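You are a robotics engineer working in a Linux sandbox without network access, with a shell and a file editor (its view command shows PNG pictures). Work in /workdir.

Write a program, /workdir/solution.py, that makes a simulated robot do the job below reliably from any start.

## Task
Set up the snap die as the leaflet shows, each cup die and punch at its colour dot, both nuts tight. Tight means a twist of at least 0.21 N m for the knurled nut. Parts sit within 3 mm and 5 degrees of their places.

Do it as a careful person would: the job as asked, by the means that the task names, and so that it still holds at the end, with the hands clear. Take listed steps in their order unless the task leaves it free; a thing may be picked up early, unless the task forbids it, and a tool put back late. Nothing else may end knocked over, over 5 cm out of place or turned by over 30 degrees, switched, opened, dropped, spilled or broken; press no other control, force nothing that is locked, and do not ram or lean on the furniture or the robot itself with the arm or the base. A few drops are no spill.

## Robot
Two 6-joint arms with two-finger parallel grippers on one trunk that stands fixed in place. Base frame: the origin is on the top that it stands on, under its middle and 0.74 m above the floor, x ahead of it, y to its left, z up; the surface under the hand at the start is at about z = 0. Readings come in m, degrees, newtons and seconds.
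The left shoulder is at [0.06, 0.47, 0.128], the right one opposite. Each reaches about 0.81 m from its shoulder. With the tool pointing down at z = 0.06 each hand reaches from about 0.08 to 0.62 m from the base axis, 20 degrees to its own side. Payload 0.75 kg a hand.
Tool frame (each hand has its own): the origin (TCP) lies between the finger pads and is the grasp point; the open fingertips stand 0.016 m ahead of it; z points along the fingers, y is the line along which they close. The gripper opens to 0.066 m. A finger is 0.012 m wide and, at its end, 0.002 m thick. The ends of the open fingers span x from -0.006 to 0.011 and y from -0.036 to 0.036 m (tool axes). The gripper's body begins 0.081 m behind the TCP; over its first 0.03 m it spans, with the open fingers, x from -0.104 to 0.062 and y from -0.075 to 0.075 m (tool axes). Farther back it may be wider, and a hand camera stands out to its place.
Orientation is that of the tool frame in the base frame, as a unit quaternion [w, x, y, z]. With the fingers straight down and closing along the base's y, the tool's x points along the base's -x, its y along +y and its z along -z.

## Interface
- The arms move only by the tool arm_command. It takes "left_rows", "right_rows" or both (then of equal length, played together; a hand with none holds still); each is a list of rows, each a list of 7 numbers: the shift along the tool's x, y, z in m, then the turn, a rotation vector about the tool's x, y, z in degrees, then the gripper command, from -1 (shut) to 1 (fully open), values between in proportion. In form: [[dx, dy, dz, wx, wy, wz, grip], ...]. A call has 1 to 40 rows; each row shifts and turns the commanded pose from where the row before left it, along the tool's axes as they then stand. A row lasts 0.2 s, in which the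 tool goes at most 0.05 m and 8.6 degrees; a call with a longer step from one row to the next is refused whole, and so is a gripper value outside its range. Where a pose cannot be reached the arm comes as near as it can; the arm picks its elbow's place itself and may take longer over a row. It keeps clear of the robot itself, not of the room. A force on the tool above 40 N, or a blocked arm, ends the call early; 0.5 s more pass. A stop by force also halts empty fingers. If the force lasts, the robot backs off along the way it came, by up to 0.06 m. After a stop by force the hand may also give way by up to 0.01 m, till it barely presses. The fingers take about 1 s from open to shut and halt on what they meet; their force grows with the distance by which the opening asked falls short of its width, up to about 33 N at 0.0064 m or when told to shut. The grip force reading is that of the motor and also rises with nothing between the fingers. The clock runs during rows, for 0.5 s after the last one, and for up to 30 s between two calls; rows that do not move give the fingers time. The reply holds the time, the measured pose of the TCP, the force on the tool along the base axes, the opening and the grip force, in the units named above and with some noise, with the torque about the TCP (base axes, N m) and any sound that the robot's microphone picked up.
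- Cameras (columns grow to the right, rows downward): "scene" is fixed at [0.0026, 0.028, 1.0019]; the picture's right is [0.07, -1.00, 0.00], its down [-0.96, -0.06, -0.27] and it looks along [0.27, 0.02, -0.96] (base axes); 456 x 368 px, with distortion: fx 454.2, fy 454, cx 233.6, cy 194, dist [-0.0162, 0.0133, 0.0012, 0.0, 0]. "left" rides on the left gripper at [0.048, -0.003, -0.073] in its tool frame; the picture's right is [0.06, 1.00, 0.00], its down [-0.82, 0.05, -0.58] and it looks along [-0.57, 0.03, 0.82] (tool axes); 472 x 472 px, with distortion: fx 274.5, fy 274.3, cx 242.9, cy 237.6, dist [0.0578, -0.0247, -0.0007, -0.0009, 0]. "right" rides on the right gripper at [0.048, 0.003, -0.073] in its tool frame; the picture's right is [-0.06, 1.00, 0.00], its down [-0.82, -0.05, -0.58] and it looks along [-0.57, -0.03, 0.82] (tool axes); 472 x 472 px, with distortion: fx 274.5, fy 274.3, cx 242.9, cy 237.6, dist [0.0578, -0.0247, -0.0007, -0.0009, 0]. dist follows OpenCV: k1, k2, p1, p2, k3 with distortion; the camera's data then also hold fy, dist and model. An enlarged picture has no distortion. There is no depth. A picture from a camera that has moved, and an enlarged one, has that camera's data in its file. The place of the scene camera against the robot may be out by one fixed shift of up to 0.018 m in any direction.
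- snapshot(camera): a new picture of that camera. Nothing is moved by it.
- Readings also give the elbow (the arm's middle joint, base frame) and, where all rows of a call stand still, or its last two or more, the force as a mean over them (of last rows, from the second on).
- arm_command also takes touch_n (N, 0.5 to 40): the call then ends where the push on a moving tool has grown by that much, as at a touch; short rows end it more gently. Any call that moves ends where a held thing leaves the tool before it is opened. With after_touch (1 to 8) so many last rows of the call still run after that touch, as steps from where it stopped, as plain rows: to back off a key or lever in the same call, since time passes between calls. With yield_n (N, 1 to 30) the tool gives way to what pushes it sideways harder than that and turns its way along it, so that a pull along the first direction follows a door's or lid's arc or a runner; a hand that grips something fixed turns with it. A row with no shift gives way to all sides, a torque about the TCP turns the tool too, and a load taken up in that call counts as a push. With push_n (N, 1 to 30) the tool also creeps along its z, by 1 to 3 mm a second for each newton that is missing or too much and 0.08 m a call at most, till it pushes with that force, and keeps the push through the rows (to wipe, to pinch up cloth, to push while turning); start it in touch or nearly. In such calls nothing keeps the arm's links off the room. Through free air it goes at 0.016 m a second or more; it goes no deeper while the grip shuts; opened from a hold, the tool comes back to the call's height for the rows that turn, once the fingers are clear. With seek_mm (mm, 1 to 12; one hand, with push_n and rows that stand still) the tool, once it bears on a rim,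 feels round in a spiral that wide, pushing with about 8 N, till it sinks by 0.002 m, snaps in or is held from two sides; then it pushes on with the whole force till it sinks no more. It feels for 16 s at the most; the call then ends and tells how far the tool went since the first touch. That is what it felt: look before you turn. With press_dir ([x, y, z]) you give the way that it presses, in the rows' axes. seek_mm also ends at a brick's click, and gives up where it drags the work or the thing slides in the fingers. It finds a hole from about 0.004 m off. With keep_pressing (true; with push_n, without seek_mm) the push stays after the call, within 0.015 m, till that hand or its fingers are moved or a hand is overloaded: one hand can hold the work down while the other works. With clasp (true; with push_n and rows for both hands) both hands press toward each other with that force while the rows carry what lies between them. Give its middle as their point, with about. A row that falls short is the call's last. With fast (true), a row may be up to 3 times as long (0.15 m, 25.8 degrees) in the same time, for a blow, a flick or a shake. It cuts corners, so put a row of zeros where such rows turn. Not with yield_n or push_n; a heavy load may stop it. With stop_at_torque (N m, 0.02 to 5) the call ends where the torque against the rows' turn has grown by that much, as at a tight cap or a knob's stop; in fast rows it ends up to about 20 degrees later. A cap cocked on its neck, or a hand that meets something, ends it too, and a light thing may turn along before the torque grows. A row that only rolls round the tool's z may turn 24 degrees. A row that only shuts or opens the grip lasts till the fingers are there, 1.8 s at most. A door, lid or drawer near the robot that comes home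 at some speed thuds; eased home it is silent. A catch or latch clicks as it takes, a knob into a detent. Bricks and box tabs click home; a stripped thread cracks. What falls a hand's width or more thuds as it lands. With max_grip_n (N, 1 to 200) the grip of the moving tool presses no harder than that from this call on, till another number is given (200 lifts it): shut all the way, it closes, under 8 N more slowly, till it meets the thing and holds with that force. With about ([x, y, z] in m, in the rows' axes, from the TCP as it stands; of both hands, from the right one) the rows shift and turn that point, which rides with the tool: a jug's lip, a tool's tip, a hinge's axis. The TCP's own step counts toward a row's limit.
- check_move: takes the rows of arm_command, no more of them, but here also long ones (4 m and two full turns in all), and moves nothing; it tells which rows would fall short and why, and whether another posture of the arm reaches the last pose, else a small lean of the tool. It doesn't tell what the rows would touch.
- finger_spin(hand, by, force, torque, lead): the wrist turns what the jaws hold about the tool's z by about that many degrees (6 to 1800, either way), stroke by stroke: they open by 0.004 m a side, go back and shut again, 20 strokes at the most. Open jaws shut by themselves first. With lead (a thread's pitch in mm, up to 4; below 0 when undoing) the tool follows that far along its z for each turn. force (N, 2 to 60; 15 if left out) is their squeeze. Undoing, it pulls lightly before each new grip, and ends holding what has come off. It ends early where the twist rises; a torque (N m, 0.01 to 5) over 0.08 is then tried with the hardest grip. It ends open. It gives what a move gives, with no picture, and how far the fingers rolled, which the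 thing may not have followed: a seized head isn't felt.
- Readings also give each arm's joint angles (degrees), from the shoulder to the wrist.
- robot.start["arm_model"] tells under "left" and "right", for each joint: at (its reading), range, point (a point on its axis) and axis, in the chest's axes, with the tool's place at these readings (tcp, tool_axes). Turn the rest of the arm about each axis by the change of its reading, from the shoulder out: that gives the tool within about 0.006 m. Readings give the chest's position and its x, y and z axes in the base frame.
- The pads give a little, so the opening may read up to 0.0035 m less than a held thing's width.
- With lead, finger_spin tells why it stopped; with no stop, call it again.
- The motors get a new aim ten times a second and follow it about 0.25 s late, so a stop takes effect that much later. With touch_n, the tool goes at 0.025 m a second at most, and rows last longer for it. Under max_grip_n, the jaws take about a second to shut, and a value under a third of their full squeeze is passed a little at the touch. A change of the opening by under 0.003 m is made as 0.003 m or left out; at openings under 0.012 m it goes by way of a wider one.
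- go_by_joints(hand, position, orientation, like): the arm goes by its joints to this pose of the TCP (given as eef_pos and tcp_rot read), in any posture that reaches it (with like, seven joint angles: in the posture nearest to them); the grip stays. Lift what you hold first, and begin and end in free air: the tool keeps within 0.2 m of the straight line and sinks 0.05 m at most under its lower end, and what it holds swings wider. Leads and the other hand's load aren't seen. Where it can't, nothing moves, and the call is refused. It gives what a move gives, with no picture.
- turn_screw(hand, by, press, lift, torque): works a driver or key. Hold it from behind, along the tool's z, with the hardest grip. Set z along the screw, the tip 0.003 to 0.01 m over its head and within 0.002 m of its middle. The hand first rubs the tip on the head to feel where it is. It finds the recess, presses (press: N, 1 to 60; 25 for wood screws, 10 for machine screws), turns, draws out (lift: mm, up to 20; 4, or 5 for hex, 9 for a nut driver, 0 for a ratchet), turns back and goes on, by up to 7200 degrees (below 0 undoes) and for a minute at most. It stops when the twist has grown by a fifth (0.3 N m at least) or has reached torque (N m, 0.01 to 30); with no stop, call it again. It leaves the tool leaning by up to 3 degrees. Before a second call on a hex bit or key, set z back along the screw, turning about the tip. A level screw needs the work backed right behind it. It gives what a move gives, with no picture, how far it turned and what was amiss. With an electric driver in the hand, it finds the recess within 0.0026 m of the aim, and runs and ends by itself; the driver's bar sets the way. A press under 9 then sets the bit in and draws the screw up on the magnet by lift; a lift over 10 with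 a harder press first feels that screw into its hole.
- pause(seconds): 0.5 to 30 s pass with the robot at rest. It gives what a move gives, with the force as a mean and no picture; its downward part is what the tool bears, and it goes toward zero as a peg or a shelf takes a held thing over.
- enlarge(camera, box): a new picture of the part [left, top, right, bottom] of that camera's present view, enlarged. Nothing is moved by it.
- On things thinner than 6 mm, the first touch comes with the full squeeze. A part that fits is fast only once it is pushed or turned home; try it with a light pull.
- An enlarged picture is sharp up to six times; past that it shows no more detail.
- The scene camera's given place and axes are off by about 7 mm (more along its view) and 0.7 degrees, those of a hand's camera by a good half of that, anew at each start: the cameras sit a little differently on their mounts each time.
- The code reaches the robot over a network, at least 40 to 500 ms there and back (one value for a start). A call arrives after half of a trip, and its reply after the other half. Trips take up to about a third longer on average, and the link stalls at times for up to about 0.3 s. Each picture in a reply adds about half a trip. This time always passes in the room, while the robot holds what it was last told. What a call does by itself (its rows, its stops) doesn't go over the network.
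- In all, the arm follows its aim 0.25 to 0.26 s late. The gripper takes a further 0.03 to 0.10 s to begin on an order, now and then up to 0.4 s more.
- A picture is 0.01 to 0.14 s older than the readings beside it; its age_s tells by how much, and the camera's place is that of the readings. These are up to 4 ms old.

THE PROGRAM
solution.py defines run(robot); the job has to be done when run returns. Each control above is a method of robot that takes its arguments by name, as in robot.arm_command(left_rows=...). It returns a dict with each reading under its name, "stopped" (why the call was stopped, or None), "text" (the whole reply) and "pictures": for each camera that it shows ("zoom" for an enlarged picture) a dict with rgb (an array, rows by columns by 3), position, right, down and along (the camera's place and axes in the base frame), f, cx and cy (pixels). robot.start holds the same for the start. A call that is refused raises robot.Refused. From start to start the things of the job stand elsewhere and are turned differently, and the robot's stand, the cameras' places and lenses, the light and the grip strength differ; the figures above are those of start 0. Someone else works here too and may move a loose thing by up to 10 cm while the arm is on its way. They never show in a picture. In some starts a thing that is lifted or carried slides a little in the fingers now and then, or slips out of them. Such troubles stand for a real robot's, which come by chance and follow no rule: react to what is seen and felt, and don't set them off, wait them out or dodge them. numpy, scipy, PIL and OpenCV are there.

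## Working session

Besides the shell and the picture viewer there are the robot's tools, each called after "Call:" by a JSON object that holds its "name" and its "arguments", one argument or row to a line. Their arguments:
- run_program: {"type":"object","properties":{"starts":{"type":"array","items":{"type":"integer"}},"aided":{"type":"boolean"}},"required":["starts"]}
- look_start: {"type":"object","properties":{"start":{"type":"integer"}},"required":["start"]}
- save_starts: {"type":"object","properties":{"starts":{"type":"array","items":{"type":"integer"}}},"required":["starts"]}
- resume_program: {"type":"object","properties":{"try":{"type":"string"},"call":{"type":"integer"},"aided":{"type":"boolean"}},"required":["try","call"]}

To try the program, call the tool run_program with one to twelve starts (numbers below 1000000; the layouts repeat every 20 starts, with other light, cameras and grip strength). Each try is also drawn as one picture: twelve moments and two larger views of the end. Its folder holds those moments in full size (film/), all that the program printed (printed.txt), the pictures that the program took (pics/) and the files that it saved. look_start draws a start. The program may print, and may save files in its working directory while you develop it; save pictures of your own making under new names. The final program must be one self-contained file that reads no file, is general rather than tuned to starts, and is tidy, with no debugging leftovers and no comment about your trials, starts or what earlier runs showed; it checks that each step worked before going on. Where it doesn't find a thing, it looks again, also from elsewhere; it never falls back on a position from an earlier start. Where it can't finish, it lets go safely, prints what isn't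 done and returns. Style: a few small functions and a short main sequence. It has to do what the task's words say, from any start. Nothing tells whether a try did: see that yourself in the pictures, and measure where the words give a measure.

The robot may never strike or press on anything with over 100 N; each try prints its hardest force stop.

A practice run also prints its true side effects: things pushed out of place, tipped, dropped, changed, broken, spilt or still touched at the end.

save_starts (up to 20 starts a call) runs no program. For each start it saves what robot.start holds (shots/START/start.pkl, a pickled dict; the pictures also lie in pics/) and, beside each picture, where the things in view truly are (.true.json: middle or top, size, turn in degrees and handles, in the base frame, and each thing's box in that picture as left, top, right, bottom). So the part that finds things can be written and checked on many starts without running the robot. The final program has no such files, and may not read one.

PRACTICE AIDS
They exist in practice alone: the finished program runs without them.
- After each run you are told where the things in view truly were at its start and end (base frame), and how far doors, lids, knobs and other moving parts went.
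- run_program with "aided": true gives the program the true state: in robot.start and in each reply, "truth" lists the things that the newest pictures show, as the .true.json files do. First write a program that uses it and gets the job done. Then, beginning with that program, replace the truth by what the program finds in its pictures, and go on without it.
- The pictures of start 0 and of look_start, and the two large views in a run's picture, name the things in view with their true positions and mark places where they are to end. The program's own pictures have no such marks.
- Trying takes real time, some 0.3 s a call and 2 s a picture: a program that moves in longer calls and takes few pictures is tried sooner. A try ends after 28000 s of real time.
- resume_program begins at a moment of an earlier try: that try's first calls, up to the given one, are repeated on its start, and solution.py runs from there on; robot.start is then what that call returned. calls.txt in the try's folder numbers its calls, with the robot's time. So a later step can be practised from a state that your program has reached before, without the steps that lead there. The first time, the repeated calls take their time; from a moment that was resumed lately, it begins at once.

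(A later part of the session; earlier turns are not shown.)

```bash
cd /workdir && sed -n 1,420p solution.py
```

```text
"""Sets up the snap die: cup dies, edge guide, springs, punch plate, punches and nuts.

Lengths are in mm and angles in degrees. The world frame lies on the table under the middle of
the bolster, x away from the robot, y to its left. A pose is a 4 x 4 matrix.
"""
import copy
import re
from collections import namedtuple
from contextlib import contextmanager, suppress
from itertools import accumulate, combinations, islice, permutations, product

import cv2
import numpy as np
from numpy.linalg import inv, norm
from scipy.fft import irfft2, next_fast_len, rfft2
from scipy.optimize import least_squares, linprog
from scipy.spatial.transform import Rotation


# ---------------------------------------------------------------- poses

def pose_of(axes, place):
    pose = np.eye(4)
    pose[:3, :3], pose[:3, 3] = axes, place
    return pose


def motion(amounts):
    """The pose for a shift and a rotation vector, six numbers in all."""
    return pose_of(cv2.Rodrigues(np.radians(np.array(amounts[3:], float)))[0], amounts[:3])


def amounts_of(pose):
    return np.r_[pose[:3, 3], Rotation.from_matrix(pose[:3, :3]).as_rotvec(degrees=True)]


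def shift(x=0, y=0, z=0):
    return pose_of(np.eye(3), (x, y, z))


def turn(x=0, y=0, z=0):
    return motion((0, 0, 0, x, y, z))


def apply(pose, points):
    return np.asarray(points, float) @ pose[:3, :3].T + pose[:3, 3]


def gap(pose, goal):
    """The shift and the turn, along the world's axes, that bring pose to goal."""
    return amounts_of(pose_of(goal[:3, :3] @ pose[:3, :3].T, goal[:3, 3] - pose[:3, 3]))


def moved(pose, amounts):
    return pose_of(motion(amounts)[:3, :3] @ pose[:3, :3], pose[:3, 3] + amounts[:3])


def between(start, end, stride, angle=8):
    """Poses on the straight way from start to end, at most stride and angle apart, without the start."""
    step = amounts_of(inv(start) @ end)
    count = int(max(norm(step[:3]) / stride, norm(step[3:]) / angle)) + 1
    return [start @ motion(step * (index + 1) / count) for index in range(count)]


def nearest_on(start, step, pose):
    """The pose on the line of this step from start that is as far along as pose is."""
    share = apply(inv(start), pose[:3, 3]) @ step[:3] / (step[:3] @ step[:3] + 1e-6)
    return start @ motion(np.r_[share * step[:3], np.clip(share, 0, 1) * step[3:]])


def ramp(values, zero, one):
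    return np.clip((values - zero) / (one - zero), 0, 1)


def slant(pose):
    """The angle between the pose's z and the vertical."""
    return np.degrees(np.arccos(np.clip(pose[2, 2], -1, 1)))


def hand_pose(place, heading, lean=0):
    """Fingers down, the camera looking along heading, the tips leaning that way by lean."""
    return shift(*place) @ turn(z=heading) @ turn(y=180 - lean)


# ---------------------------------------------------------------- shapes

class Solid:
    """An upright cylinder (one radius) or box (two half widths). A flat one is a hole or a mark."""

    def __init__(self, paint, size, bottom, top=None, x=0, y=0):
        top = bottom if top is None else top
        self.paint, self.round, self.flat = paint, np.isscalar(size), top == bottom
        self.middle = np.array([x, y, (bottom + top) / 2])
        self.half = np.r_[np.ones(2) * size, max((top - bottom) / 2, .05)]

    def outline(self, eye):
        """Points on the edges that could show from eye, and the edges' directions."""
        wide, long, high = self.half
        lines, pieces = [], []
        if self.round:
            angle = np.linspace(0, 2 * np.pi, int(8 + 2.4 * wide), endpoint=False)
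            ring = np.c_[np.cos(angle), np.sin(angle), 0 * angle]
            pieces = [(wide * ring + (0, 0, z), np.cross(ring, (0, 0, 1)))
                      for z in ([0] if self.flat else [high, -high])]
            x, y, _ = eye - self.middle
            spread = np.arccos(min(1, wide / max(np.hypot(x, y), 1e-6)))
            if spread > 0 and high > 1:
                lines = [(np.array([wide * np.cos(a), wide * np.sin(a), 0]), 2)
                         for a in np.arctan2(y, x) + np.array([spread, -spread])]
        else:
            lines = [(np.roll((0, a, b), axis) * self.half, axis)
                     for axis, a, b in product(range(3), (1, -1), (1, -1))]
        for middle, axis in lines:
            count = int(max(2, min(self.half[axis] * .7, 10 + self.half[axis] * .2)))
            along = np.tile(np.eye(3)[axis], (count, 1))
            steps = (np.arange(count)[:, None] + .5) / count * 2 - 1
            pieces.append((middle + along * steps * self.half[axis], along))
        return self.middle + np.vstack([p for p, _ in pieces]), np.vstack([d for _, d in pieces])

    def entry(self, eye, rays, margin=0):
        """How many ray lengths from eye each ray enters the solid; infinite where it misses."""
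        start, half, rays = eye - self.middle, self.half + margin, np.ascontiguousarray(rays.T)
        with np.errstate(divide="ignore", invalid="ignore"):
            one, two = (-half - start)[:, None] / rays, (half - start)[:, None] / rays
            near, far = np.minimum(one, two), np.maximum(one, two)
            if self.round:
                a, b = rays[0] ** 2 + rays[1] ** 2, start[:2] @ rays[:2]
                root = np.sqrt(b * b - a * (start[:2] @ start[:2] - half[0] ** 2))
                near[0], far[0] = (-b - root) / a, (-b + root) / a
            near, far = near.max(0), far.min(0)
            return np.where((near < far) & (near > 0), near, np.inf)

    def distance(self, points):
        offset = np.abs(points - self.middle)
        if self.round:
            offset[..., 0], offset[..., 1] = np.hypot(offset[..., 0], offset[..., 1]), 0
        offset -= self.half
        return norm(np.maximum(offset, 0), axis=-1) + np.minimum(offset.max(-1), 0)

    def corners(self):
        return self.middle + self.half * np.array(list(product((1, -1), repeat=3)))

    def shifted(self, place):
        x, y, z = self.middle + place
        high = 0 if self.flat else self.half[2]
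        return Solid(self.paint, self.half[0] if self.round else self.half[:2], z - high, z + high, x, y)


def holes(radius, heights, places, x=0):
    return [Solid("dark", radius, z, x=x, y=y) for z in heights for y in places]


BOARD_TOP, BOLSTER_TOP, PLATE_TOP, POST_TOP = 9, 31, 92, 106
DIE_X, DOT_X, PIN_X = -8, -29, 28
DIE_YS, POST_YS, PIN_YS = (34, 0, -34), (85, -85), (38, -38)
DOTS = np.array([(DOT_X, y, BOLSTER_TOP) for y in DIE_YS], float)

BOLSTER = ([Solid("grey", (40, 105), BOARD_TOP, BOLSTER_TOP)]
           + holes(6.3, [BOLSTER_TOP], DIE_YS, DIE_X)
           + [Solid("dot", 5, BOLSTER_TOP, x=DOT_X, y=y) for y in DIE_YS]
           + [Solid("steel", 3, BOLSTER_TOP, 42, PIN_X, y) for y in PIN_YS]
           + [Solid("steel", 6, BOLSTER_TOP, PLATE_TOP, DIE_X, y) for y in POST_YS]
           + [Solid("steel", 4, PLATE_TOP, POST_TOP - .5, DIE_X, y) for y in POST_YS])


BOARD = Solid("wood", (160, 390), 0, BOARD_TOP, x=30)
HOLDERS = ([Solid("wood", (15, 71), BOARD_TOP, 23, -30, 225), Solid("wood", (15, 75), BOARD_TOP, 49, 70, -260)]
           + [Solid("wood", (25, 4), BOARD_TOP, 17, 120, y) for y in (60, -60)]
           + [Solid("wood", 5, BOARD_TOP, 19, 70, y) for y in (220, 300)])
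SUPPORTS = [BOARD, BOLSTER[0], Solid("steel", (18, 102), 76, PLATE_TOP, DIE_X),
            Solid("wood", (15, 71), BOARD_TOP, 12, -30, 225), *HOLDERS[:4]]
SURROUNDINGS = [([Solid("leaflet", (100, 285), 0, 300, x=100)], shift(197) @ turn(y=28)),
                ([Solid("basket", (170, 130), 0, 100, 45, -538)], np.eye(4))]


def solids_of(kind, colour):
    """A part standing on the origin, a bar lying along y. The first solid is the one to grip."""
    return {
        "cup die": [Solid(colour, 9.8, 10.8, 23.3), Solid("steel", 6, .8, 10.8),
                    Solid("lid", 9.8, 23.4), Solid("lid", 9.1, 25)],
        "punch": [Solid(colour, 10.7, 39.9, 50), Solid("steel", 5.9, 2.3, 39.9), Solid("lid", 4.1, 50.1)],
        "spring": [Solid(colour, 10.1, .4, 44.6)] + holes(6.8, (.3, 44.7), [0]),
        "nut": [Solid(colour, 14.3, 5, 14), Solid(colour, 8, 0, 5)] + holes(4.1, (0, 14), [0]),
        "edge guide": [Solid(colour, (7, 52), 0, 14)] + holes(3.65, (0, 14), PIN_YS),
        "punch plate": [Solid("steel", (18, 102), 0, 16)] + holes(6.5, (0, 16), DIE_YS + POST_YS),
    }[kind]


def floor_under(points, solids=(BOARD,)):
    """The height of the table, or of the highest of the solids, under each point."""
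    return np.max([(solid.middle[2] + solid.half[2]) * (solid.distance(points * (1, 1, 0) + (0, 0, solid.middle[2])) < 0)
                   for solid in solids], 0)


def distances(things, points):
    """How far each point is from the nearest of the things, each a list of solids with its pose."""
    middle = points.reshape(-1, 3).mean(0)
    reach = norm(points - middle, axis=-1).max() + 40
    nearest = np.full(points.shape[:-1], 99.)
    for solids, pose in things:
        back = inv(pose)
        near = [solid for solid in solids if not solid.flat and solid.distance(apply(back, middle)) < reach]
        local = apply(back, points) if near else None
        for solid in near:
            np.minimum(nearest, solid.distance(local), out=nearest)
    return nearest


class Part:
    """A loose part of the kit; its pose is None while it isn't known."""

    # The height of the grip on it; that of its foot as it meets the seat, is safely on it, is lowered to and sits.
    # A part that is lowered to below its seat is pushed home before it is let go.
    LEVELS = {"cup die": (16.5, BOLSTER_TOP, 25.5, 10, 20), "edge guide": (7.5, 43, 37, 23, BOLSTER_TOP),
              "spring": (25, POST_TOP, 70, 31, BOLSTER_TOP), "punch plate": (8, POST_TOP, 82, 70, 76),
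              "punch": (42, PLATE_TOP, 72, 57, 53), "nut": (7.5, POST_TOP, 101.5, 96, PLATE_TOP)}

    def __init__(self, kind, colour):
        self.kind, self.colour, self.pose, self.last_place = kind, colour, None, None
        self.source, self.bad_holds, self.doubts = None, [], 0
        self.name = f"{colour} {kind}" if kind in ("cup die", "punch") else kind
        self.grip_level, self.entry_level, self.caught_level, self.release_level, self.seat_level = self.LEVELS[kind]
        self.solids = solids_of(kind, colour)
        self.body = self.solids[0]
        self.width = 2 * self.body.half[0]
        self.points = np.vstack([solid.outline(solid.middle)[0][::2] for solid in self.solids if solid.paint != "dark"])
        self.points[self.points[:, 2] < 2.5, 2] = 0

    def middle(self, pose=None):
        return apply(self.pose if pose is None else pose, self.body.middle)

    def bottom(self, pose):
        return apply(pose, self.points)[:, 2].min()

    def attitudes(self):
        """The ways in which the part can come to rest; for a bar, the level ones."""
        if not self.body.round:
            return [turn(z=yaw) for yaw in range(0, 180, 6)]
        lying = {"cup die": [90], "punch": [83], "spring": [90], "nut": [38, 90]}[self.kind]
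        standing = [0] if self.kind == "spring" else [0, 180]
        return ([turn(y=tilt) for tilt in standing]
                + [turn(z=yaw) @ turn(y=tilt) for tilt in lying for yaw in range(0, 360, 20)])

    def lookalikes(self, pose):
        """The pose and what is easily taken for it: a lying part end for end, a nut or the guide rolled over."""
        middle = self.middle(pose)
        if self.body.round and 30 < slant(pose) < 150:
            return [pose, shift(*middle) @ turn(z=180) @ shift(*-middle) @ pose]
        return [pose] + [self.tilted(pose, y=roll) for roll in {"nut": [180], "edge guide": [90]}.get(self.kind, [])]

    def tilted(self, pose, x=0, y=0):
        return pose @ shift(*self.body.middle) @ turn(x, y) @ shift(*-self.body.middle)


# ---------------------------------------------------------------- pictures

def finger_edges(opening):
    """For each finger, the corners of its outline as the hand's camera sees it (tool frame)."""
    corners = np.array([[24, 32.6, -60], [8.1, 2.4, 16], [8.1, 0, 16], [-1.5, 0, 16], [-27.3, 6.6, -60]])
    return [(corners + (0, opening / 2, 0)) * (1, side, 1) for side in (1, -1)]


class View:
    """A hand camera's picture, freed of distortion, with the camera's pose in the world."""

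    HUES = {"red": (2, 17, .42), "yellow": (46, 16, .57), "green": (112, 46, .28), "blue": (222, 25, .28)}

    def __init__(self, picture, camera, white=1):
        self.camera, self.white, self.paints = camera, np.float32(white), {}
        self.focus = np.array([picture["f"], picture["fy"]])
        self.centre = np.array([picture["cx"], picture["cy"]])
        self.size = np.array(picture["rgb"].shape[1::-1])
        lens = np.vstack([np.c_[np.diag(self.focus), self.centre], (0, 0, 1)])
        source, _ = cv2.initUndistortRectifyMap(lens, np.array(picture["dist"], float), None, lens,
                                                tuple(self.size), cv2.CV_32FC2)
        rgb = cv2.remap(np.float32(picture["rgb"]), source, None, cv2.INTER_CUBIC, None, cv2.BORDER_REPLICATE)
        self.rgb = cv2.GaussianBlur(np.clip(rgb, 0, 255), (0, 0), .8)
        self.free_depth = np.float32(((source > 2) & (source < self.size - 3)).all(2)) * 2000

    def tones(self, pixels):
        return np.log(sample(self.rgb, pixels) + 25)

    def paint(self, colour):
        """How much each pixel has that colour, from 0 to 255."""
        if colour not in self.paints:
            hue, saturation, value = cv2.split(cv2.cvtColor(self.rgb / self.white, cv2.COLOR_RGB2HSV))
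            if colour == "lid":
                share = ramp(saturation + .06 * ramp(abs(hue - 105), 45, 30), .2, .1)
            elif colour == "dark":
                share = ramp(value / (cv2.morphologyEx(value, cv2.MORPH_CLOSE, np.ones((41, 41))) + 1), .75, .55)
            else:
                middle, spread, least = self.HUES[colour]
                least -= .14 * ramp(hue, 47, 52) if colour == "yellow" else 0
                least -= .14 * ramp(abs((hue + 180) % 360 - 180), 14, 9)
                share = (ramp(abs((hue - middle + 180) % 360 - 180), spread + 3, spread - 3)
                         * ramp(saturation, least - .06, least + .06) * ramp(value, 10, 25))
            self.paints[colour] = np.uint8(255 * share)
        return self.paints[colour]

    def paint_at(self, colour, pixels):
        return sample(self.paint(colour), pixels) / np.float32(255)

    def depths(self, points):
        return (points - self.camera[:3, 3]) @ self.camera[:3, 2]

    def pixels(self, points):
        seen = apply(inv(self.camera), points)
        return self.centre + self.focus * seen[..., :2] / np.maximum(seen[..., 2:], 1e-3)

    def rays(self, pixels):
        flat = (np.asarray(pixels, float) - self.centre) / self.focus
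        return np.concatenate([flat, np.ones(flat.shape[:-1] + (1,))], -1) @ self.camera[:3, :3].T

    def point_at(self, pixel, height):
        """Where the ray through the pixel passes this height."""
        ray, eye = self.rays(pixel), self.camera[:3, 3]
        return eye + ray * (height - eye[2]) / min(ray[2], -1e-3)

    def cast(self, solids, pose, pixels, margin=0):
        """The depth at which each solid shows at each of the pixels."""
        eye, rays = apply(inv(pose), self.camera[:3, 3]), self.rays(pixels.reshape(-1, 2)) @ pose[:3, :3]
        return np.array([solid.entry(eye, rays, margin) for solid in solids]).reshape(-1, *pixels.shape[:2])

    def mask_fingers(self, tool, opening):
        fingers = np.zeros(self.free_depth.shape, np.uint8)
        for corners, x in zip(finger_edges(opening), (2000, -2000)):
            outline = np.vstack([self.pixels(apply(tool, corners)), (x, 2000)])
            cv2.fillPoly(fingers, [np.int32(outline.round())], 1)
        self.free_depth[cv2.dilate(fingers, np.ones((7, 7), np.uint8)) > 0] = 0

    def cover(self, solids, pose, margin=1, nearer=0):
        """Notes that these solids hide what lies behind them."""
        for solid in solids:
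            corners = self.pixels(apply(pose, solid.corners()))
            low, high = (np.int32(np.clip(end, 0, self.size)) for end in (corners.min(0) - 9, corners.max(0) + 9))
            if (high > low).all() and not solid.flat:
                window = self.free_depth[low[1]:high[1], low[0]:high[0]]
                np.minimum(window, self.cast([solid], pose, pixel_grid(low, high, 1), margin)[0] - nearer, out=window)

    def shows(self, points):
        """Which points are in the picture and behind neither a finger nor a known thing."""
        depths = self.depths(points)
        return (depths > 10) & (depths - 4 < sample(self.free_depth, self.pixels(points)[None], cv2.INTER_NEAREST)[0])

    def nearest_edges(self, pixels, normals, reach):
        """The offset along each normal to the strongest edge nearby, and that edge's strength."""
        steps = np.arange(-reach - 1, reach + 1.1, .5)
        lines = pixels[:, None] + steps[:, None] * normals[:, None]
        along = (normals[:, ::-1] * (1, -1))[:, None]
        profile = sum(self.tones(lines + k * along) for k in (-1, 0, 1)) / 3
        slope = norm(profile[:, 2:] - profile[:, :-2], axis=2)
        before, here, after, steps = slope[:, :-2], slope[:, 1:-1], slope[:, 2:], steps[2:-2]
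        peaks = np.where((here >= before) & (here >= after), here, 0)
        best = np.arange(len(pixels)), (peaks * np.exp(-(steps / reach) ** 2)).argmax(1)
        bend = np.minimum(before[best] - 2 * here[best] + after[best], -1e-9)
        return steps[best[1]] + np.clip(.25 * (before[best] - after[best]) / bend, -.5, .5), peaks[best]


def sample(image, pixels, method=cv2.INTER_LINEAR):
    return cv2.remap(image, np.float32(np.clip(pixels, -99, 9999)), None, method)


def pixel_grid(low, high, step):
    return np.dstack(np.meshgrid(np.arange(low[0], high[0], step), np.arange(low[1], high[1], step)))


def visible_edges(view, solids, pose):
    eye = apply(inv(pose), view.camera[:3, 3])
    outlines = [solid.outline(eye) for solid in solids
                if not solid.flat or abs(eye[2] - solid.middle[2]) > .25 * norm(eye - solid.middle)]
    points, directions = map(np.vstack, zip(*outlines))
    clear = view.shows(apply(pose, points))
    for solid in solids:
        if not solid.flat:
            clear &= solid.entry(eye, points - eye, -.2) > 1
        elif solid.paint == "lid":
            clear &= solid.entry(eye, points - eye) > .995
    return points[clear], directions[clear]


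def edge_equations(view, points, directions, pose, reach):
    """For each edge point: how its pixel moves as pose does, how far off it is, how strong the edge is."""
    places = apply(pose, points)
    pixels = view.pixels(places)
    tangents = view.pixels(places + .01 * directions @ pose[:3, :3].T) - pixels
    normals = tangents[:, ::-1] * (1, -1) / (norm(tangents, axis=1, keepdims=True) + 1e-12)
    slope = np.c_[normals * view.focus, -(normals * (pixels - view.centre)).sum(1)] / view.depths(places)[:, None]
    slope = slope @ view.camera[:3, :3].T @ pose[:3, :3]
    return np.c_[slope, np.radians(np.cross(points, slope))], *view.nearest_edges(pixels, normals, reach)


Fit = namedtuple("Fit", "pose information share merit")


def fit_edges(views, solids, pose, doubt, reaches=(7, 5, 3, 2, 2), frame=None, edges=visible_edges):
    """Moves pose onto the edges in the views. It is good to about doubt along and about the frame's axes."""
    first, into = pose, np.eye(4) if frame is None else inv(frame) @ pose
    scaled = np.kron(np.eye(2), into[:3, :3])
    scaled[:3, 3:] = np.radians(np.cross(into[:3, 3], into[:3, :3].T).T)
    scaled /= np.array(doubt)[:, None]
    prior = scaled.T @ scaled
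    for reach in reaches:
        found = [(view, *edges(view, solids, pose)) for view in views]
        found = [edge_equations(*entry, pose, reach) for entry in found if len(entry[1])]
        if not found:
            return Fit(first, np.zeros((6, 6)), 0, 0)
        slopes, offsets, strengths = map(np.concatenate, zip(*found))
        trust, strayed, step = np.clip(strengths / .06 - .25, 0, 1), amounts_of(inv(first) @ pose), np.zeros(6)
        for width in np.array([1, .5, .3, .25, .25]) * reach:
            weights = trust / (1 + ((offsets - slopes @ step) / width) ** 2) / max(1, width) ** 2
            information = slopes.T @ (slopes * weights[:, None])
            step = np.linalg.solve(information + prior, slopes.T @ (weights * offsets) - prior @ strayed)
        pose = pose @ motion(step)
    met = trust * np.exp(-(offsets - slopes @ step) ** 2)
    return Fit(pose, information, met.mean(), (met - .3).sum())


def spot_maps(tones):
    """How much each millimetre of a top view looks like a dark hole and like a colour dot."""
    soft = cv2.GaussianBlur(tones, (0, 0), 1)
```

```bash
cd /workdir && sed -n 420,860p solution.py
```

```text
    soft = cv2.GaussianBlur(tones, (0, 0), 1)
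    middle = cv2.GaussianBlur(tones, (0, 0), 1.8)
    steps = np.array([middle - np.roll(soft, (round(9 * np.cos(a)), round(9 * np.sin(a))), (0, 1))
                      for a in np.arange(8) * np.pi / 4])
    spots = [np.clip((steps @ np.float32(mix)).min(0), 0, .5)
             for mix in ((-.33, -.33, -.33), (1, -1, 0), (-1, 1, 0), (0, 1, -1))]
    return [cv2.dilate(cv2.GaussianBlur(spot, (0, 0), 1.5), np.ones((3, 3)))
            for spot in (spots[0], np.max(spots[1:], 0))]


def search_bolster(view):
    """Looks over a wide patch for the three holes and dots, then fits the bolster's edges."""
    grid = np.stack(np.meshgrid(np.arange(-130, 131), np.arange(-200, 201), [BOLSTER_TOP], indexing="ij"), -1)
    pixels = view.pixels(grid[:, :, 0])
    hole, dot = spot_maps(view.tones(pixels))
    marks = np.array([(x, y, BOLSTER_TOP) for x in (DIE_X, DOT_X) for y in DIE_YS], float)
    trials = []
    for yaw, deep, wide in product(range(-12, 13, 3), (.9, 1, 1.1), (.88, .94, 1, 1.06, 1.12)):
        cells = np.int32(apply(turn(z=yaw), marks * (deep, wide, 1))[:, :2].round())
        score = sum(np.roll(spots, -cell, (0, 1)) for spots, cell in zip([hole] * 3 + [dot] * 3, cells))
        trials.append((score.max(), (cells + np.unravel_index(score.argmax(), score.shape)) % score.shape))
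    cells = max(trials, key=lambda trial: trial[0])[1]
    rough, seen = shift(*(grid[(*cells[1], 0)] - marks[1])), pixels[tuple(cells.T)]
    step = least_squares(lambda x: np.r_[(view.pixels(apply(rough @ motion(x), marks)) - seen).ravel(),
                                         x / np.repeat((20, 3.5), 3)], np.zeros(6), loss="soft_l1").x
    tilts = [shift(z=BOLSTER_TOP) @ turn(x, y) @ shift(z=-BOLSTER_TOP)
             for x, y in ((0, 0), (3, 0), (-3, 0), (0, 3), (0, -3))]
    return max((fit_edges([view], BOLSTER, rough @ motion(step) @ tilt, np.repeat((30, 8), 3), (8, 5, 3, 2, 2, 2))
                for tilt in tilts), key=lambda fit: fit.merit)


def fit_fingers(pictures, mount, opening):
    """The camera's true pose in the tool frame, from the dark fingers that stay put in all its pictures."""
    view = View(dict(pictures[0], rgb=np.max([picture["rgb"] for picture in pictures], 0)), mount)
    points, directions, inward = [], [], []
    for corners in finger_edges(opening):
        for a, b, part, count in ((1, 0, .36, 16), (2, 3, 1, 8), (3, 4, .47, 16)):
            line = corners[b] - corners[a]
            points.append(corners[a] + np.outer((np.arange(count) + .5) / count * part, line))
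            directions.append(np.tile(line / norm(line), (count, 1)))
            across = (view.pixels(corners[a] + .2 * line) - view.pixels(corners[a]))[::-1] * (1, -1)
            across *= np.sign(across @ (view.pixels(corners.mean(0)) - view.pixels(corners[a]))) / norm(across)
            inward.append(np.tile(across, (count, 1)))
    points, directions, inward = map(np.vstack, (points, directions, inward))
    offsets = np.array(list(product(np.arange(-14, 14.1), repeat=3)))
    light = np.log(view.rgb + 25).mean(2)
    contrast = np.concatenate([
        np.clip(sample(light, pixels - 3 * inward) - sample(light, pixels + 3 * inward), -.3, .5).mean(1)
        for pixels in (view.pixels(points + some[:, None]) for some in np.array_split(offsets, 29))])
    fit = fit_edges([view], None, shift(*offsets[contrast.argmax()]), np.repeat((5, .1), 3), (4, 3, 2, 2),
                    edges=lambda *_: (points, directions))
    return inv(fit.pose) @ mount if fit.share > .5 else mount


# ---------------------------------------------------------------- the arm's geometry

UPPER_ARM, UPPER_ARM_BEND, FOREARM, HAND = 305.94, 11.31, 300, 200
JOINT_LOW, JOINT_HIGH = np.array([(-150, -60, 36, -110, 15, -162), (150, 66, 165, 110, 121, 162)])


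def joints_for(shoulder, reading):
    """The six joint angles for a tool pose in the base frame, elbow up; stretched out if it is too far."""
    x, y, z = wrist = reading[:3, 3] - HAND * reading[:3, 2] - shoulder
    cosine = np.clip((wrist @ wrist - UPPER_ARM ** 2 - FOREARM ** 2) / (2 * UPPER_ARM * FOREARM), -1, 1)
    elbow, waist = np.arccos(cosine), np.arctan2(y, x)
    upper = np.arctan2(np.hypot(x, y), z) - np.arctan2(FOREARM * np.sin(elbow), UPPER_ARM + FOREARM * cosine)
    hand = (turn(y=-np.degrees(upper + elbow)) @ turn(z=-np.degrees(waist)) @ reading)[:3, :3]
    angles = waist, upper, elbow, np.arctan2(hand[1, 2], hand[0, 2]), np.arccos(hand[2, 2]), \
        np.arctan2(hand[2, 1], -hand[2, 0])
    return np.degrees(angles) + (0, -UPPER_ARM_BEND, UPPER_ARM_BEND, 0, 0, 0)


def links_for(shoulder, angles):
    """The frame of each joint and, last, that of the tool."""
    frames, frame = [], shift(*shoulder)
    links = (0, 0, 0), (60, 0, 300), (0, 0, 200), (0, 0, 100), (0, 0, 100), (0, 0, 100)
    for angle, axis, link in zip(angles, "zyyzyz", links):
        frames.append(frame)
        frame = frame @ turn(**{axis: angle}) @ shift(*link)
    return np.array(frames + [frame])


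class Calibration:
    """Turns the arm's readings into true world poses. It learns from views of the bolster how far the
    joints are offset, how they sag, how the hand sits on the wrist and where the robot stands."""

    DOUBT = np.r_[1.5, 1.5, 1.5, 3, 1.5, 1.5,  .3, .3, 1.5, 1.5,  .5, .5, .5, .4, .4, .4,  15, 100, 3, .3, .3, 1]
    BOLSTER_AHEAD = 315

    def __init__(self, shoulder):
        self.shoulder, self.errors, self.sightings = shoulder, np.zeros(len(self.DOUBT)), []

    def true_pose(self, reading, errors=None, chain=None):
        errors = self.errors if errors is None else errors
        places, axes, torques = chain or self.chain(reading)
        pose = shift(-self.BOLSTER_AHEAD) @ motion(errors[16:])
        for place, axis, angle in zip(places, axes, errors[:6] + torques * np.r_[0, errors[6:10], 0]):
            rotation = cv2.Rodrigues(axis * np.radians(angle))[0]
            pose = pose @ pose_of(rotation, place - rotation @ place)
        return pose @ reading @ motion(errors[10:16])

    def chain(self, reading):
        """Each joint's place, axis and the torque of the arm's weight on it."""
        frames = links_for(self.shoulder, joints_for(self.shoulder, reading))
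        places, axes = frames[:6, :3, 3], frames[range(6), :3, (2, 1, 1, 2, 1, 2)]
        middles = (places + np.vstack([places[1:], places[5:]])) / 2
        weights = np.array([0, .8, .6, .4, .3, .7])[:, None] * .0098
        moments = np.array([(weights * (middles - places[j]))[j:].sum(0) for j in range(6)])
        return places, axes, moments[:, 0] * axes[:, 1] - moments[:, 1] * axes[:, 0]

    def rough_reading(self, pose):
        return shift(self.BOLSTER_AHEAD - self.errors[16], -self.errors[17]) @ pose

    def reading_for(self, pose):
        reading = self.rough_reading(pose)
        for _ in range(3):
            reading = reading @ inv(self.true_pose(reading)) @ pose
        return reading

    def learn(self, reading, pose, information):
        """Takes in one more sighting: at this reading the tool was seen to stand at pose."""
        spread = inv(information + np.eye(6) * 1e-4) + np.diag(np.repeat((.5, .15), 3) ** 2)
        self.sightings.append((reading, self.chain(reading), inv(pose), np.linalg.cholesky(inv(spread)).T))

        def misfit(scaled):
            return np.concatenate([scaled] + [
                weight @ amounts_of(self.true_pose(read, scaled * self.DOUBT, chain) @ back)
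                for read, chain, back, weight in self.sightings])

        self.errors = self.DOUBT * least_squares(misfit, self.errors / self.DOUBT, loss="soft_l1", f_scale=2,
                                                 max_nfev=8).x


# ---------------------------------------------------------------- finding parts

WORK_AREA = np.array([(-290, -425), (205, 470)])
Match = namedtuple("Match", "overlap shown pose")
Sighting = namedtuple("Sighting", "score share pose")


def glare(view, pixels):
    """How much each pixel of a window outshines the window's rim, as polished brass may."""
    green = sample(view.rgb, pixels)[..., 1]
    rim = np.percentile(np.r_[green[0], green[-1], green[:, 0], green[:, -1]], 90)
    return ramp(green - max(float(rim), 185), 6, 18)


def match_paint(view, part, pose, slack):
    """Slides the part, level and by up to slack, to where its colours best cover the picture's.
    A lid counts only where it faces up: on its side it mirrors the table."""
    middle = part.middle(pose)
    depth = view.depths(middle)
    if not 30 < depth < 520 or abs(view.pixels(middle) - view.size / 2).max() > view.size[0] * .7:
        return Match(0, 0, pose)
    scale = view.focus[0] / depth
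    corners = np.clip(view.pixels(apply(pose, part.body.corners())), -150, view.size + 150)
    low, high = corners.min(0) - 4 * scale, corners.max(0) + 4 * scale
    step = max(1, np.sqrt(np.prod(high - low)) / (36 if part.body.round else 70))
    depths, spare = view.cast(part.solids, pose, pixel_grid(low, high, step)), int(slack * scale / step + .5)
    front = depths <= depths.min(0, initial=1e6)
    painted, lid = (np.float32(front[[solid.paint == paint for solid in part.solids]].any(0)) * weight
                    for paint, weight in ((part.colour, 1), ("lid", .6 * (slant(pose) < 60))))
    around = cv2.dilate(painted, np.ones((3, 3)), iterations=int(2.5 * scale / step + 1))
    pixels = low + step * pixel_grid((-spare, -spare), np.add(painted.shape[::-1], spare), 1)
    level = (middle[2] + part.body.half[2] - view.camera[2, 3]) / np.minimum(view.rays(pixels)[..., 2], -1e-3)
    valid = np.float32(sample(view.free_depth, pixels, cv2.INTER_NEAREST) > np.minimum(level, depth + 100) - 3)
    seen, steel = (view.paint_at(paint, pixels) * valid for paint in (part.colour, "lid"))
    if part.kind in ("nut", "edge guide"):
        seen = np.maximum(seen, .85 * glare(view, pixels) * valid)
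    size = [next_fast_len(length, True) for length in valid.shape]
    pictures, shapes = rfft2(np.float32([seen, steel, valid]), size), rfft2([painted, lid, around], size).conj()
    sums = irfft2(pictures[[0, 1, 2, 2, 0]] * shapes[[0, 1, 0, 1, 2]], size)
    both, lids, shown, lids_shown, near = np.maximum(sums[:, :2 * spare + 1, :2 * spare + 1], 0)
    area = painted.sum() + lid.sum() + 1
    overlap = (both + np.minimum(lids, 4 * both)) / (.8 * (shown + lids_shown) + .2 * area + near - both)
    best = np.unravel_index(overlap.argmax(), overlap.shape)
    place = view.point_at(view.pixels(middle) + step * (np.array(best[::-1]) - spare), middle[2])
    return Match(float(overlap[best]), float(shown[best] / max(painted.sum(), 150 * (scale / step) ** 2)),
                 shift(*place - middle) @ pose)


def patches(view, colour, around, radius):
    """The middle pixel of each patch of that colour within radius that could belong to a part."""
    _, _, boxes, pixels = cv2.connectedComponentsWithStats(np.uint8((view.paint(colour) > 127) & (view.free_depth > 0)))
    for box, pixel in zip(boxes[1:], pixels[1:]):
        place, nearer = view.point_at(pixel, 25), view.point_at(pixel, min(100, view.camera[2, 3] - 25))
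        area = box[cv2.CC_STAT_AREA] * (view.depths(place) / view.focus[0]) ** 2
        if (30 < area < (220 if colour == "dark" else 4000) and norm(place - view.camera[:3, 3]) < 420
                and norm(view.point_at(pixel, BOLSTER_TOP) - DOTS, axis=1).min() > 6
                and norm(place[:2] - around[:2]) < radius and view.shows(nearer[None])[0]
                and (abs(place[:2] - WORK_AREA.mean(0)) < np.ptp(WORK_AREA, axis=0) / 2 + 30).all()):
            yield pixel


def resting_poses(view, part, attitude, pixel):
    """Where the part, turned like this and with its middle on the pixel's ray, could rest."""
    middle = part.middle(attitude)
    height = middle[2] - part.bottom(attitude)
    places, overhang = [view.point_at(pixel, height)], 2 if part.body.round else np.array([30, 60])
    if (abs(places[0] - BOARD.middle)[:2] < BOARD.half[:2] - 10).all():
        places = []
    for solid in SUPPORTS:
        place = view.point_at(pixel, height + solid.middle[2] + solid.half[2])
        if (abs(place - solid.middle)[:2] < solid.half[:2] + overhang).all():
            places.append(place)
    return [shift(*place - middle) @ attitude for place in places or [view.point_at(pixel, height)]]


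def rough_poses(view, part, pixels):
    """The poses of the part that best explain these patches of colour."""
    if part.kind == "punch plate":
        for a, b in combinations([view.point_at(pixel, 30) for pixel in pixels], 2):
            if abs(norm(a - b) - 34) < 5:
                lying = turn(z=np.degrees(np.arctan2(*(a - b)[1::-1])) - 90) @ shift(z=-16)
                yield from (match_paint(view, part, shift(*hole) @ lying, 3) for hole in (a, b))
        return
    for pixel in pixels:
        matches = sorted((match_paint(view, part, pose, 8 if part.body.round else 32) for attitude in part.attitudes()
                          for pose in resting_poses(view, part, attitude, pixel)), key=lambda match: -match.overlap)
        upright = [match for match in matches if slant(match.pose) < 1]
        for match in upright[:2] + [match for match in matches if slant(match.pose) > 1][:2]:
            yield match_paint(view, part, match.pose, 5)


def best_tilt(view, part, pose):
    """Fits the part; it may lie the other way round, and a bar may be propped up or on its side."""
    frame = pose @ shift(*part.body.middle)
    if part.body.round:
        return max((fit_edges([view], part.solids, start, (4, 4, 2.5, 6, 6, 6), frame=frame)
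                    for start in part.lookalikes(pose)), key=lambda fit: fit.merit)
    tilts = [(0, 0), (0, 20), (0, -20)] + [(9, 0), (-9, 0), (0, 90)] * (part.kind == "edge guide")
    starts = [part.tilted(pose, *tilt) for tilt in tilts]
    starts += [pose @ shift(y=y, z=z) for y in (-3, 3) for z in (-4, 4)]
    return max((fit_edges([view], part.solids, start, np.full(6, 5), (8, 6, 4, 3, 2, 2), frame)
                for start in starts), key=lambda fit: fit.merit)


def overlap_in(views, part, pose):
    """How well the views that show this place bear out that the part is there, from 0 to 1."""
    matches = [match_paint(view, part, pose, 3) for view in views]
    weights = [match.shown * ramp(norm(part.middle(pose) - view.camera[:3, 3]), 520, 150) ** 2
               for match, view in zip(matches, views)]
    return np.dot(weights, [match.overlap for match in matches]) / (sum(weights) + .1)


def rate(views, part, fit):
    return Sighting(overlap_in(views, part, fit.pose) * (.5 + .8 * fit.share), fit.share, fit.pose)


def sightings(views, part, around=np.zeros(2), radius=600):
    """All the places within radius where the views show something like the part, the best first."""
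    found = []
    for view in views:
        known = [view.pixels(part.middle(pose)) for score, _, pose in found if score > .7]
        fresh = [pixel for pixel in patches(view, part.colour, around, radius)
                 if all(norm(pixel - other) > 10 for other in known)]
        for match in rough_poses(view, part, fresh):
            place = part.middle(match.pose)
            if (match.overlap > .3 and (np.clip(place[:2], *WORK_AREA) == place[:2]).all()
                    and BOLSTER[0].distance(apply(match.pose, part.points)).min() > -6):
                found.append(rate(views, part, best_tilt(view, part, match.pose)))
    return sorted(found, key=lambda sighting: -sighting.score)


def track(view, part, poses, slack):
    """The part, refitted near the best of these poses. Here its edges alone will do, for glare can bleach its colour."""
    starts = [start for pose in poses for start in (match_paint(view, part, pose, slack).pose, pose)]
    fits = [fit_edges([view], part.solids, start, (3, 3, 1.5, 2, 2, 2), frame=shift(*part.middle(start))) for start in starts]
    fit = max(fits, key=lambda fit: fit.merit)
    return Sighting(max(rate([view], part, fit).score, (fit.share - .1) * (fit.merit > 15)), fit.share, fit.pose)


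def hole_evidence(view, part, pose):
    """Above 0 where a bar's holes that should show are darker than the metal beside them, below 0 where they aren't."""
    eye, evidence = apply(inv(pose), view.camera[:3, 3]), 0
    patch = np.array(list(product((-2, 0, 2), (-2, 0, 2), [0])))
    for hole in part.solids[1:]:
        sight = eye - hole.middle
        spots = apply(pose, hole.middle + patch + np.outer((0, 8, -8), (0, 1, 0))[:, None])
        if sight[2] * np.sign(hole.middle[2] - part.body.middle[2]) > .25 * norm(sight) and view.shows(spots[0]).all():
            inside, *beside = view.tones(view.pixels(spots)).mean(2)
            evidence += np.clip(np.median(beside, 1).min() - np.percentile(inside, 25), 0, .5) - .15
    return evidence


def rolled_right(view, part, pose):
    """The edge guide's section is square, so only its holes tell how it is rolled."""
    if part.kind != "edge guide":
        return pose
    return max(part.lookalikes(pose),
               key=lambda way: max(hole_evidence(view, part, way @ shift(y=y)) for y in range(-6, 7, 3)))


def cocked(view, part, mouth):
    """The part as it would best fit the view if it were stuck at a slant in the mouth of its hole."""
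    starts = [mouth @ turn(z=yaw) @ turn(y=tilt) @ shift(z=-5) for tilt, yaw in product((15, 30), range(0, 360, 45))]
    fits = [fit_edges([view], part.solids, start, np.repeat((2, 6), 3), frame=shift(*part.middle(start))) for start in starts]
    return rate([view], part, max(fits, key=lambda fit: fit.merit))


def squared(pose):
    """The nearest attitude that has one of the pose's axes upright, and the angle to it."""
    up = pose[:3, abs(pose[2, :3]).argmax()] * np.sign(pose[2, abs(pose[2, :3]).argmax()])
    lean = Rotation.align_vectors((0, 0, 1), up)[0]
    return pose_of(lean.as_matrix() @ pose[:3, :3], 0), np.degrees(lean.magnitude())


def laid_down(part, attitude, place):
    """How a bar in this square attitude comes to lie at the place: level, or tipped over an edge."""
    points = apply(attitude, part.body.half * np.mgrid[-1:1:5j, -1:1:41j, -1:1:5j].reshape(3, -1).T)
    face = points[points[:, 2] < points[:, 2].min() + .1]
    floor = floor_under(place + face, [BOARD, BOLSTER[0], *HOLDERS])
    height, *slopes = linprog((1, 0, 0), -np.c_[np.ones(len(face)), face[:, :2]], -floor, bounds=(None, None)).x
    tipped = turn(*np.degrees(np.arctan(slopes))[::-1] * (1, -1))
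    return shift(*place[:2], height) @ tipped @ shift(z=-face[0, 2]) @ attitude @ shift(*-part.body.middle)


def settled(view, part, pose):
    """One view tells little of depth and tilt, so a part that could well rest on something is taken to do so."""
    middle, (attitude, lean) = part.middle(pose), squared(pose)
    if part.body.round:
        upright = lean < 10 and abs(attitude[2, 2]) > .5
        rests = resting_poses(view, part, attitude if upright else pose_of(pose[:3, :3], 0), view.pixels(middle))
        rests = [rest for rest in rests if part.bottom(rest) > floor_under(part.middle(rest)) - 1] or rests
        tilt, leeway = (.2, 1) if upright else (2, .15)
    else:
        rests = [laid_down(part, attitude, middle + step) for step in ((0, 0, 0), (4, 0, 0), (-4, 0, 0), (0, 4, 0), (0, -4, 0))]
        tilt, leeway = .4, .2 if lean < 2 or part.kind == "edge guide" and middle[2] < BOLSTER_TOP else .03
    ways = [norm(part.middle(rest) - middle) for rest in rests]
    if min(ways) < (7 if part.body.round else 15):
        fit = max((fit_edges([view], part.solids, rest, (3, 3, .4, tilt, tilt, 3), (6, 4, 3, 2, 2), shift(*part.middle(rest)))
                   for way, rest in zip(ways, rests) if way < 15), key=lambda fit: fit.merit)
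        if fit.share > fit_edges([view], part.solids, pose, np.full(6, .1), [2]).share - leeway:
            return fit.pose
    points = apply(pose, part.points)
    return shift(z=np.clip((floor_under(points) - points[:, 2]).max(), 0, 4)) @ pose


# ---------------------------------------------------------------- the arm

FULL_OPENING, CRUISING_HEIGHT, FINGERTIPS = 66, 126, np.array([3.3, 0, 16])
ARM_FROM_TRUNK, HAND_FROM_TRUNK = 110, 42

# Friction keeps each joint behind its command by its play; the shoulder's play and sag grow with the reach.
PLAY, SHOULDER_PLAY, SHOULDER_SAG = np.array([.13, .45, .45, .15, .28, .15]), .0017, -.003
LEAST_REVERSAL = np.array([.03, .08, .06, .08, .08, .1])
# For exact work each joint backs off by this much and creeps in again, always from the same side.
BACK_OFF = np.array([.35, .8, .6, -.5, -.7, .6])
# A joint that comes to rest off its goal has its command trimmed. What exceeds this is an error of the aim.
LARGEST_TRIM = np.array([.3, 1, .5, .4, .5, .5])


class Trouble(Exception):
    """A step has not worked out."""


def hand_points(opening):
    """Points on the fingers and the hand's body in the tool frame, and the room that each should keep."""
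    points = []
    for z in (16, 10, 3, -5, -15, -27, -40, -55, -70):
        back = min(16 - z, 68)
        xs = np.linspace(min(-3, -1.5 - .34 * back), max(9, 8.1 + .22 * back), 3 if z > -20 else 5)
        points += product(xs, np.outer((1, -1), opening / 2 + np.array([.05 * back, 2.4 + .4 * back])).ravel(), [z])
    points += product(np.linspace(-25, 25, 6), np.linspace(-76, 76, 16), [-81])
    points += product((-25, 0, 25), np.linspace(-76, 76, 13), [-108])
    points += product((42, 53, 64), (-12, 0, 12), (-74, -96))
    points += product((-104, -82, -60), (-25, 0, 25), (-105, -150))
    points += product((-40, 40), (-40, 0, 40), (-140, -180, -220))
    points = np.array(points)
    return points, np.clip((10 - points[:, 2]) * .08, 0, 7)


OPEN_HAND = hand_points(FULL_OPENING)[0]


def camera_pose(picture):
    axes = np.array([picture[name] for name in ("right", "down", "along")]).T
    return pose_of(Rotation.from_matrix(axes).as_matrix(), 1000 * np.array(picture["position"]))


class Arm:
    """One arm with its hand and camera. Poses given to it and by it are true ones, in the world frame;
    its readings and its aim, the pose last commanded, are in the base frame."""

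    def __init__(self, robot, side):
        self.robot, self.side, self.sign = robot, side, 1 if side == "left" else -1
        self.shoulder = 1000 * np.add(robot.start["arm_model"][side]["point"][1], robot.start["chest position"])
        self.calibration = Calibration(self.shoulder)
        self.take_in(robot.start)
        self.ways, self.trim, self.knocks = np.zeros(6), np.zeros(6), 0
        self.aim = self.reading_at(self.angles + self.lead(self.angles) / 2)
        self.mount, self.white = inv(self.reading) @ camera_pose(robot.start["pictures"][side]), 1
        self.jaws, self.held, self.grasp, self.first_grasp = FULL_OPENING, None, None, None

    def take_in(self, reply):
        axes = Rotation.from_quat(np.roll(reply[f"{self.side}_tcp_rot"], -1)).as_matrix()
        self.reading = pose_of(axes, 1000 * np.array(reply[f"{self.side}_eef_pos"]))
        self.angles = joints_for(self.shoulder, self.reading)
        self.opening, self.twist = 1000 * reply[f"{self.side}_grip_width"], reply[f"{self.side}_ft_torque"][2]

    def pose(self):
        return self.calibration.true_pose(self.reading)

    def angles_for(self, pose):
        return joints_for(self.shoulder, self.calibration.reading_for(pose))

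    def reading_at(self, angles):
        return links_for(self.shoulder, angles)[-1]

    def strain(self, pose):
        """How awkward the pose is for this arm: 0 when easy, infinite when out of reach."""
        reading = self.calibration.rough_reading(pose)
        angles, wrist = joints_for(self.shoulder, reading), apply(reading, (0, 0, -HAND))
        from_trunk = min(norm(np.linspace(self.shoulder[:2], wrist[:2], 16), axis=1).min() - ARM_FROM_TRUNK,
                         norm(apply(reading, OPEN_HAND)[:, :2], axis=1).min() - HAND_FROM_TRUNK)
        spare = np.r_[np.minimum(angles - JOINT_LOW, JOINT_HIGH - angles), from_trunk]
        return np.inf if spare.min() < 0 else (ramp(spare, np.array([20, 12, 35, 50, 12, 30, 30]), 0) ** 2).sum()

    def send(self, steps, **options):
        """Plays the steps and keeps track of the aim; tells whether they ran to their end."""
        grip = 2 * self.jaws / FULL_OPENING - 1
        for some in (steps[first:first + 40] for first in range(0, len(steps), 40)):
            rows = [[*map(float, np.r_[step[:3] / 1000, step[3:], grip])] for step in some]
            try:
                reply = self.robot.arm_command(**{f"{self.side}_rows": rows}, **options)
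            except self.robot.Refused as refusal:
                raise Trouble(f"a move was refused ({refusal})") from refusal
            self.take_in(reply)
            self.knocks += bool(re.search("blocked|passed its limit", str(reply["stopped"])))
            *starts, self.aim = accumulate(map(motion, some), np.matmul, initial=self.aim)
            if reply["stopped"] or "out of reach" in reply["text"]:
                touch = re.search(r"row (\d+).*row's line", str(reply["stopped"]))
                row = min(int(touch[1]), len(some)) - 1 if touch else None
                self.aim = self.reading if row is None else nearest_on(starts[row], some[row], self.reading)
                self.ways = np.zeros(6)
                return False
        return True

    def lead(self, angles):
        """How far each joint's command has to run ahead of it."""
        shoulder = np.eye(6)[1] * norm((self.reading_at(angles)[:3, 3] - self.shoulder)[:2])
```

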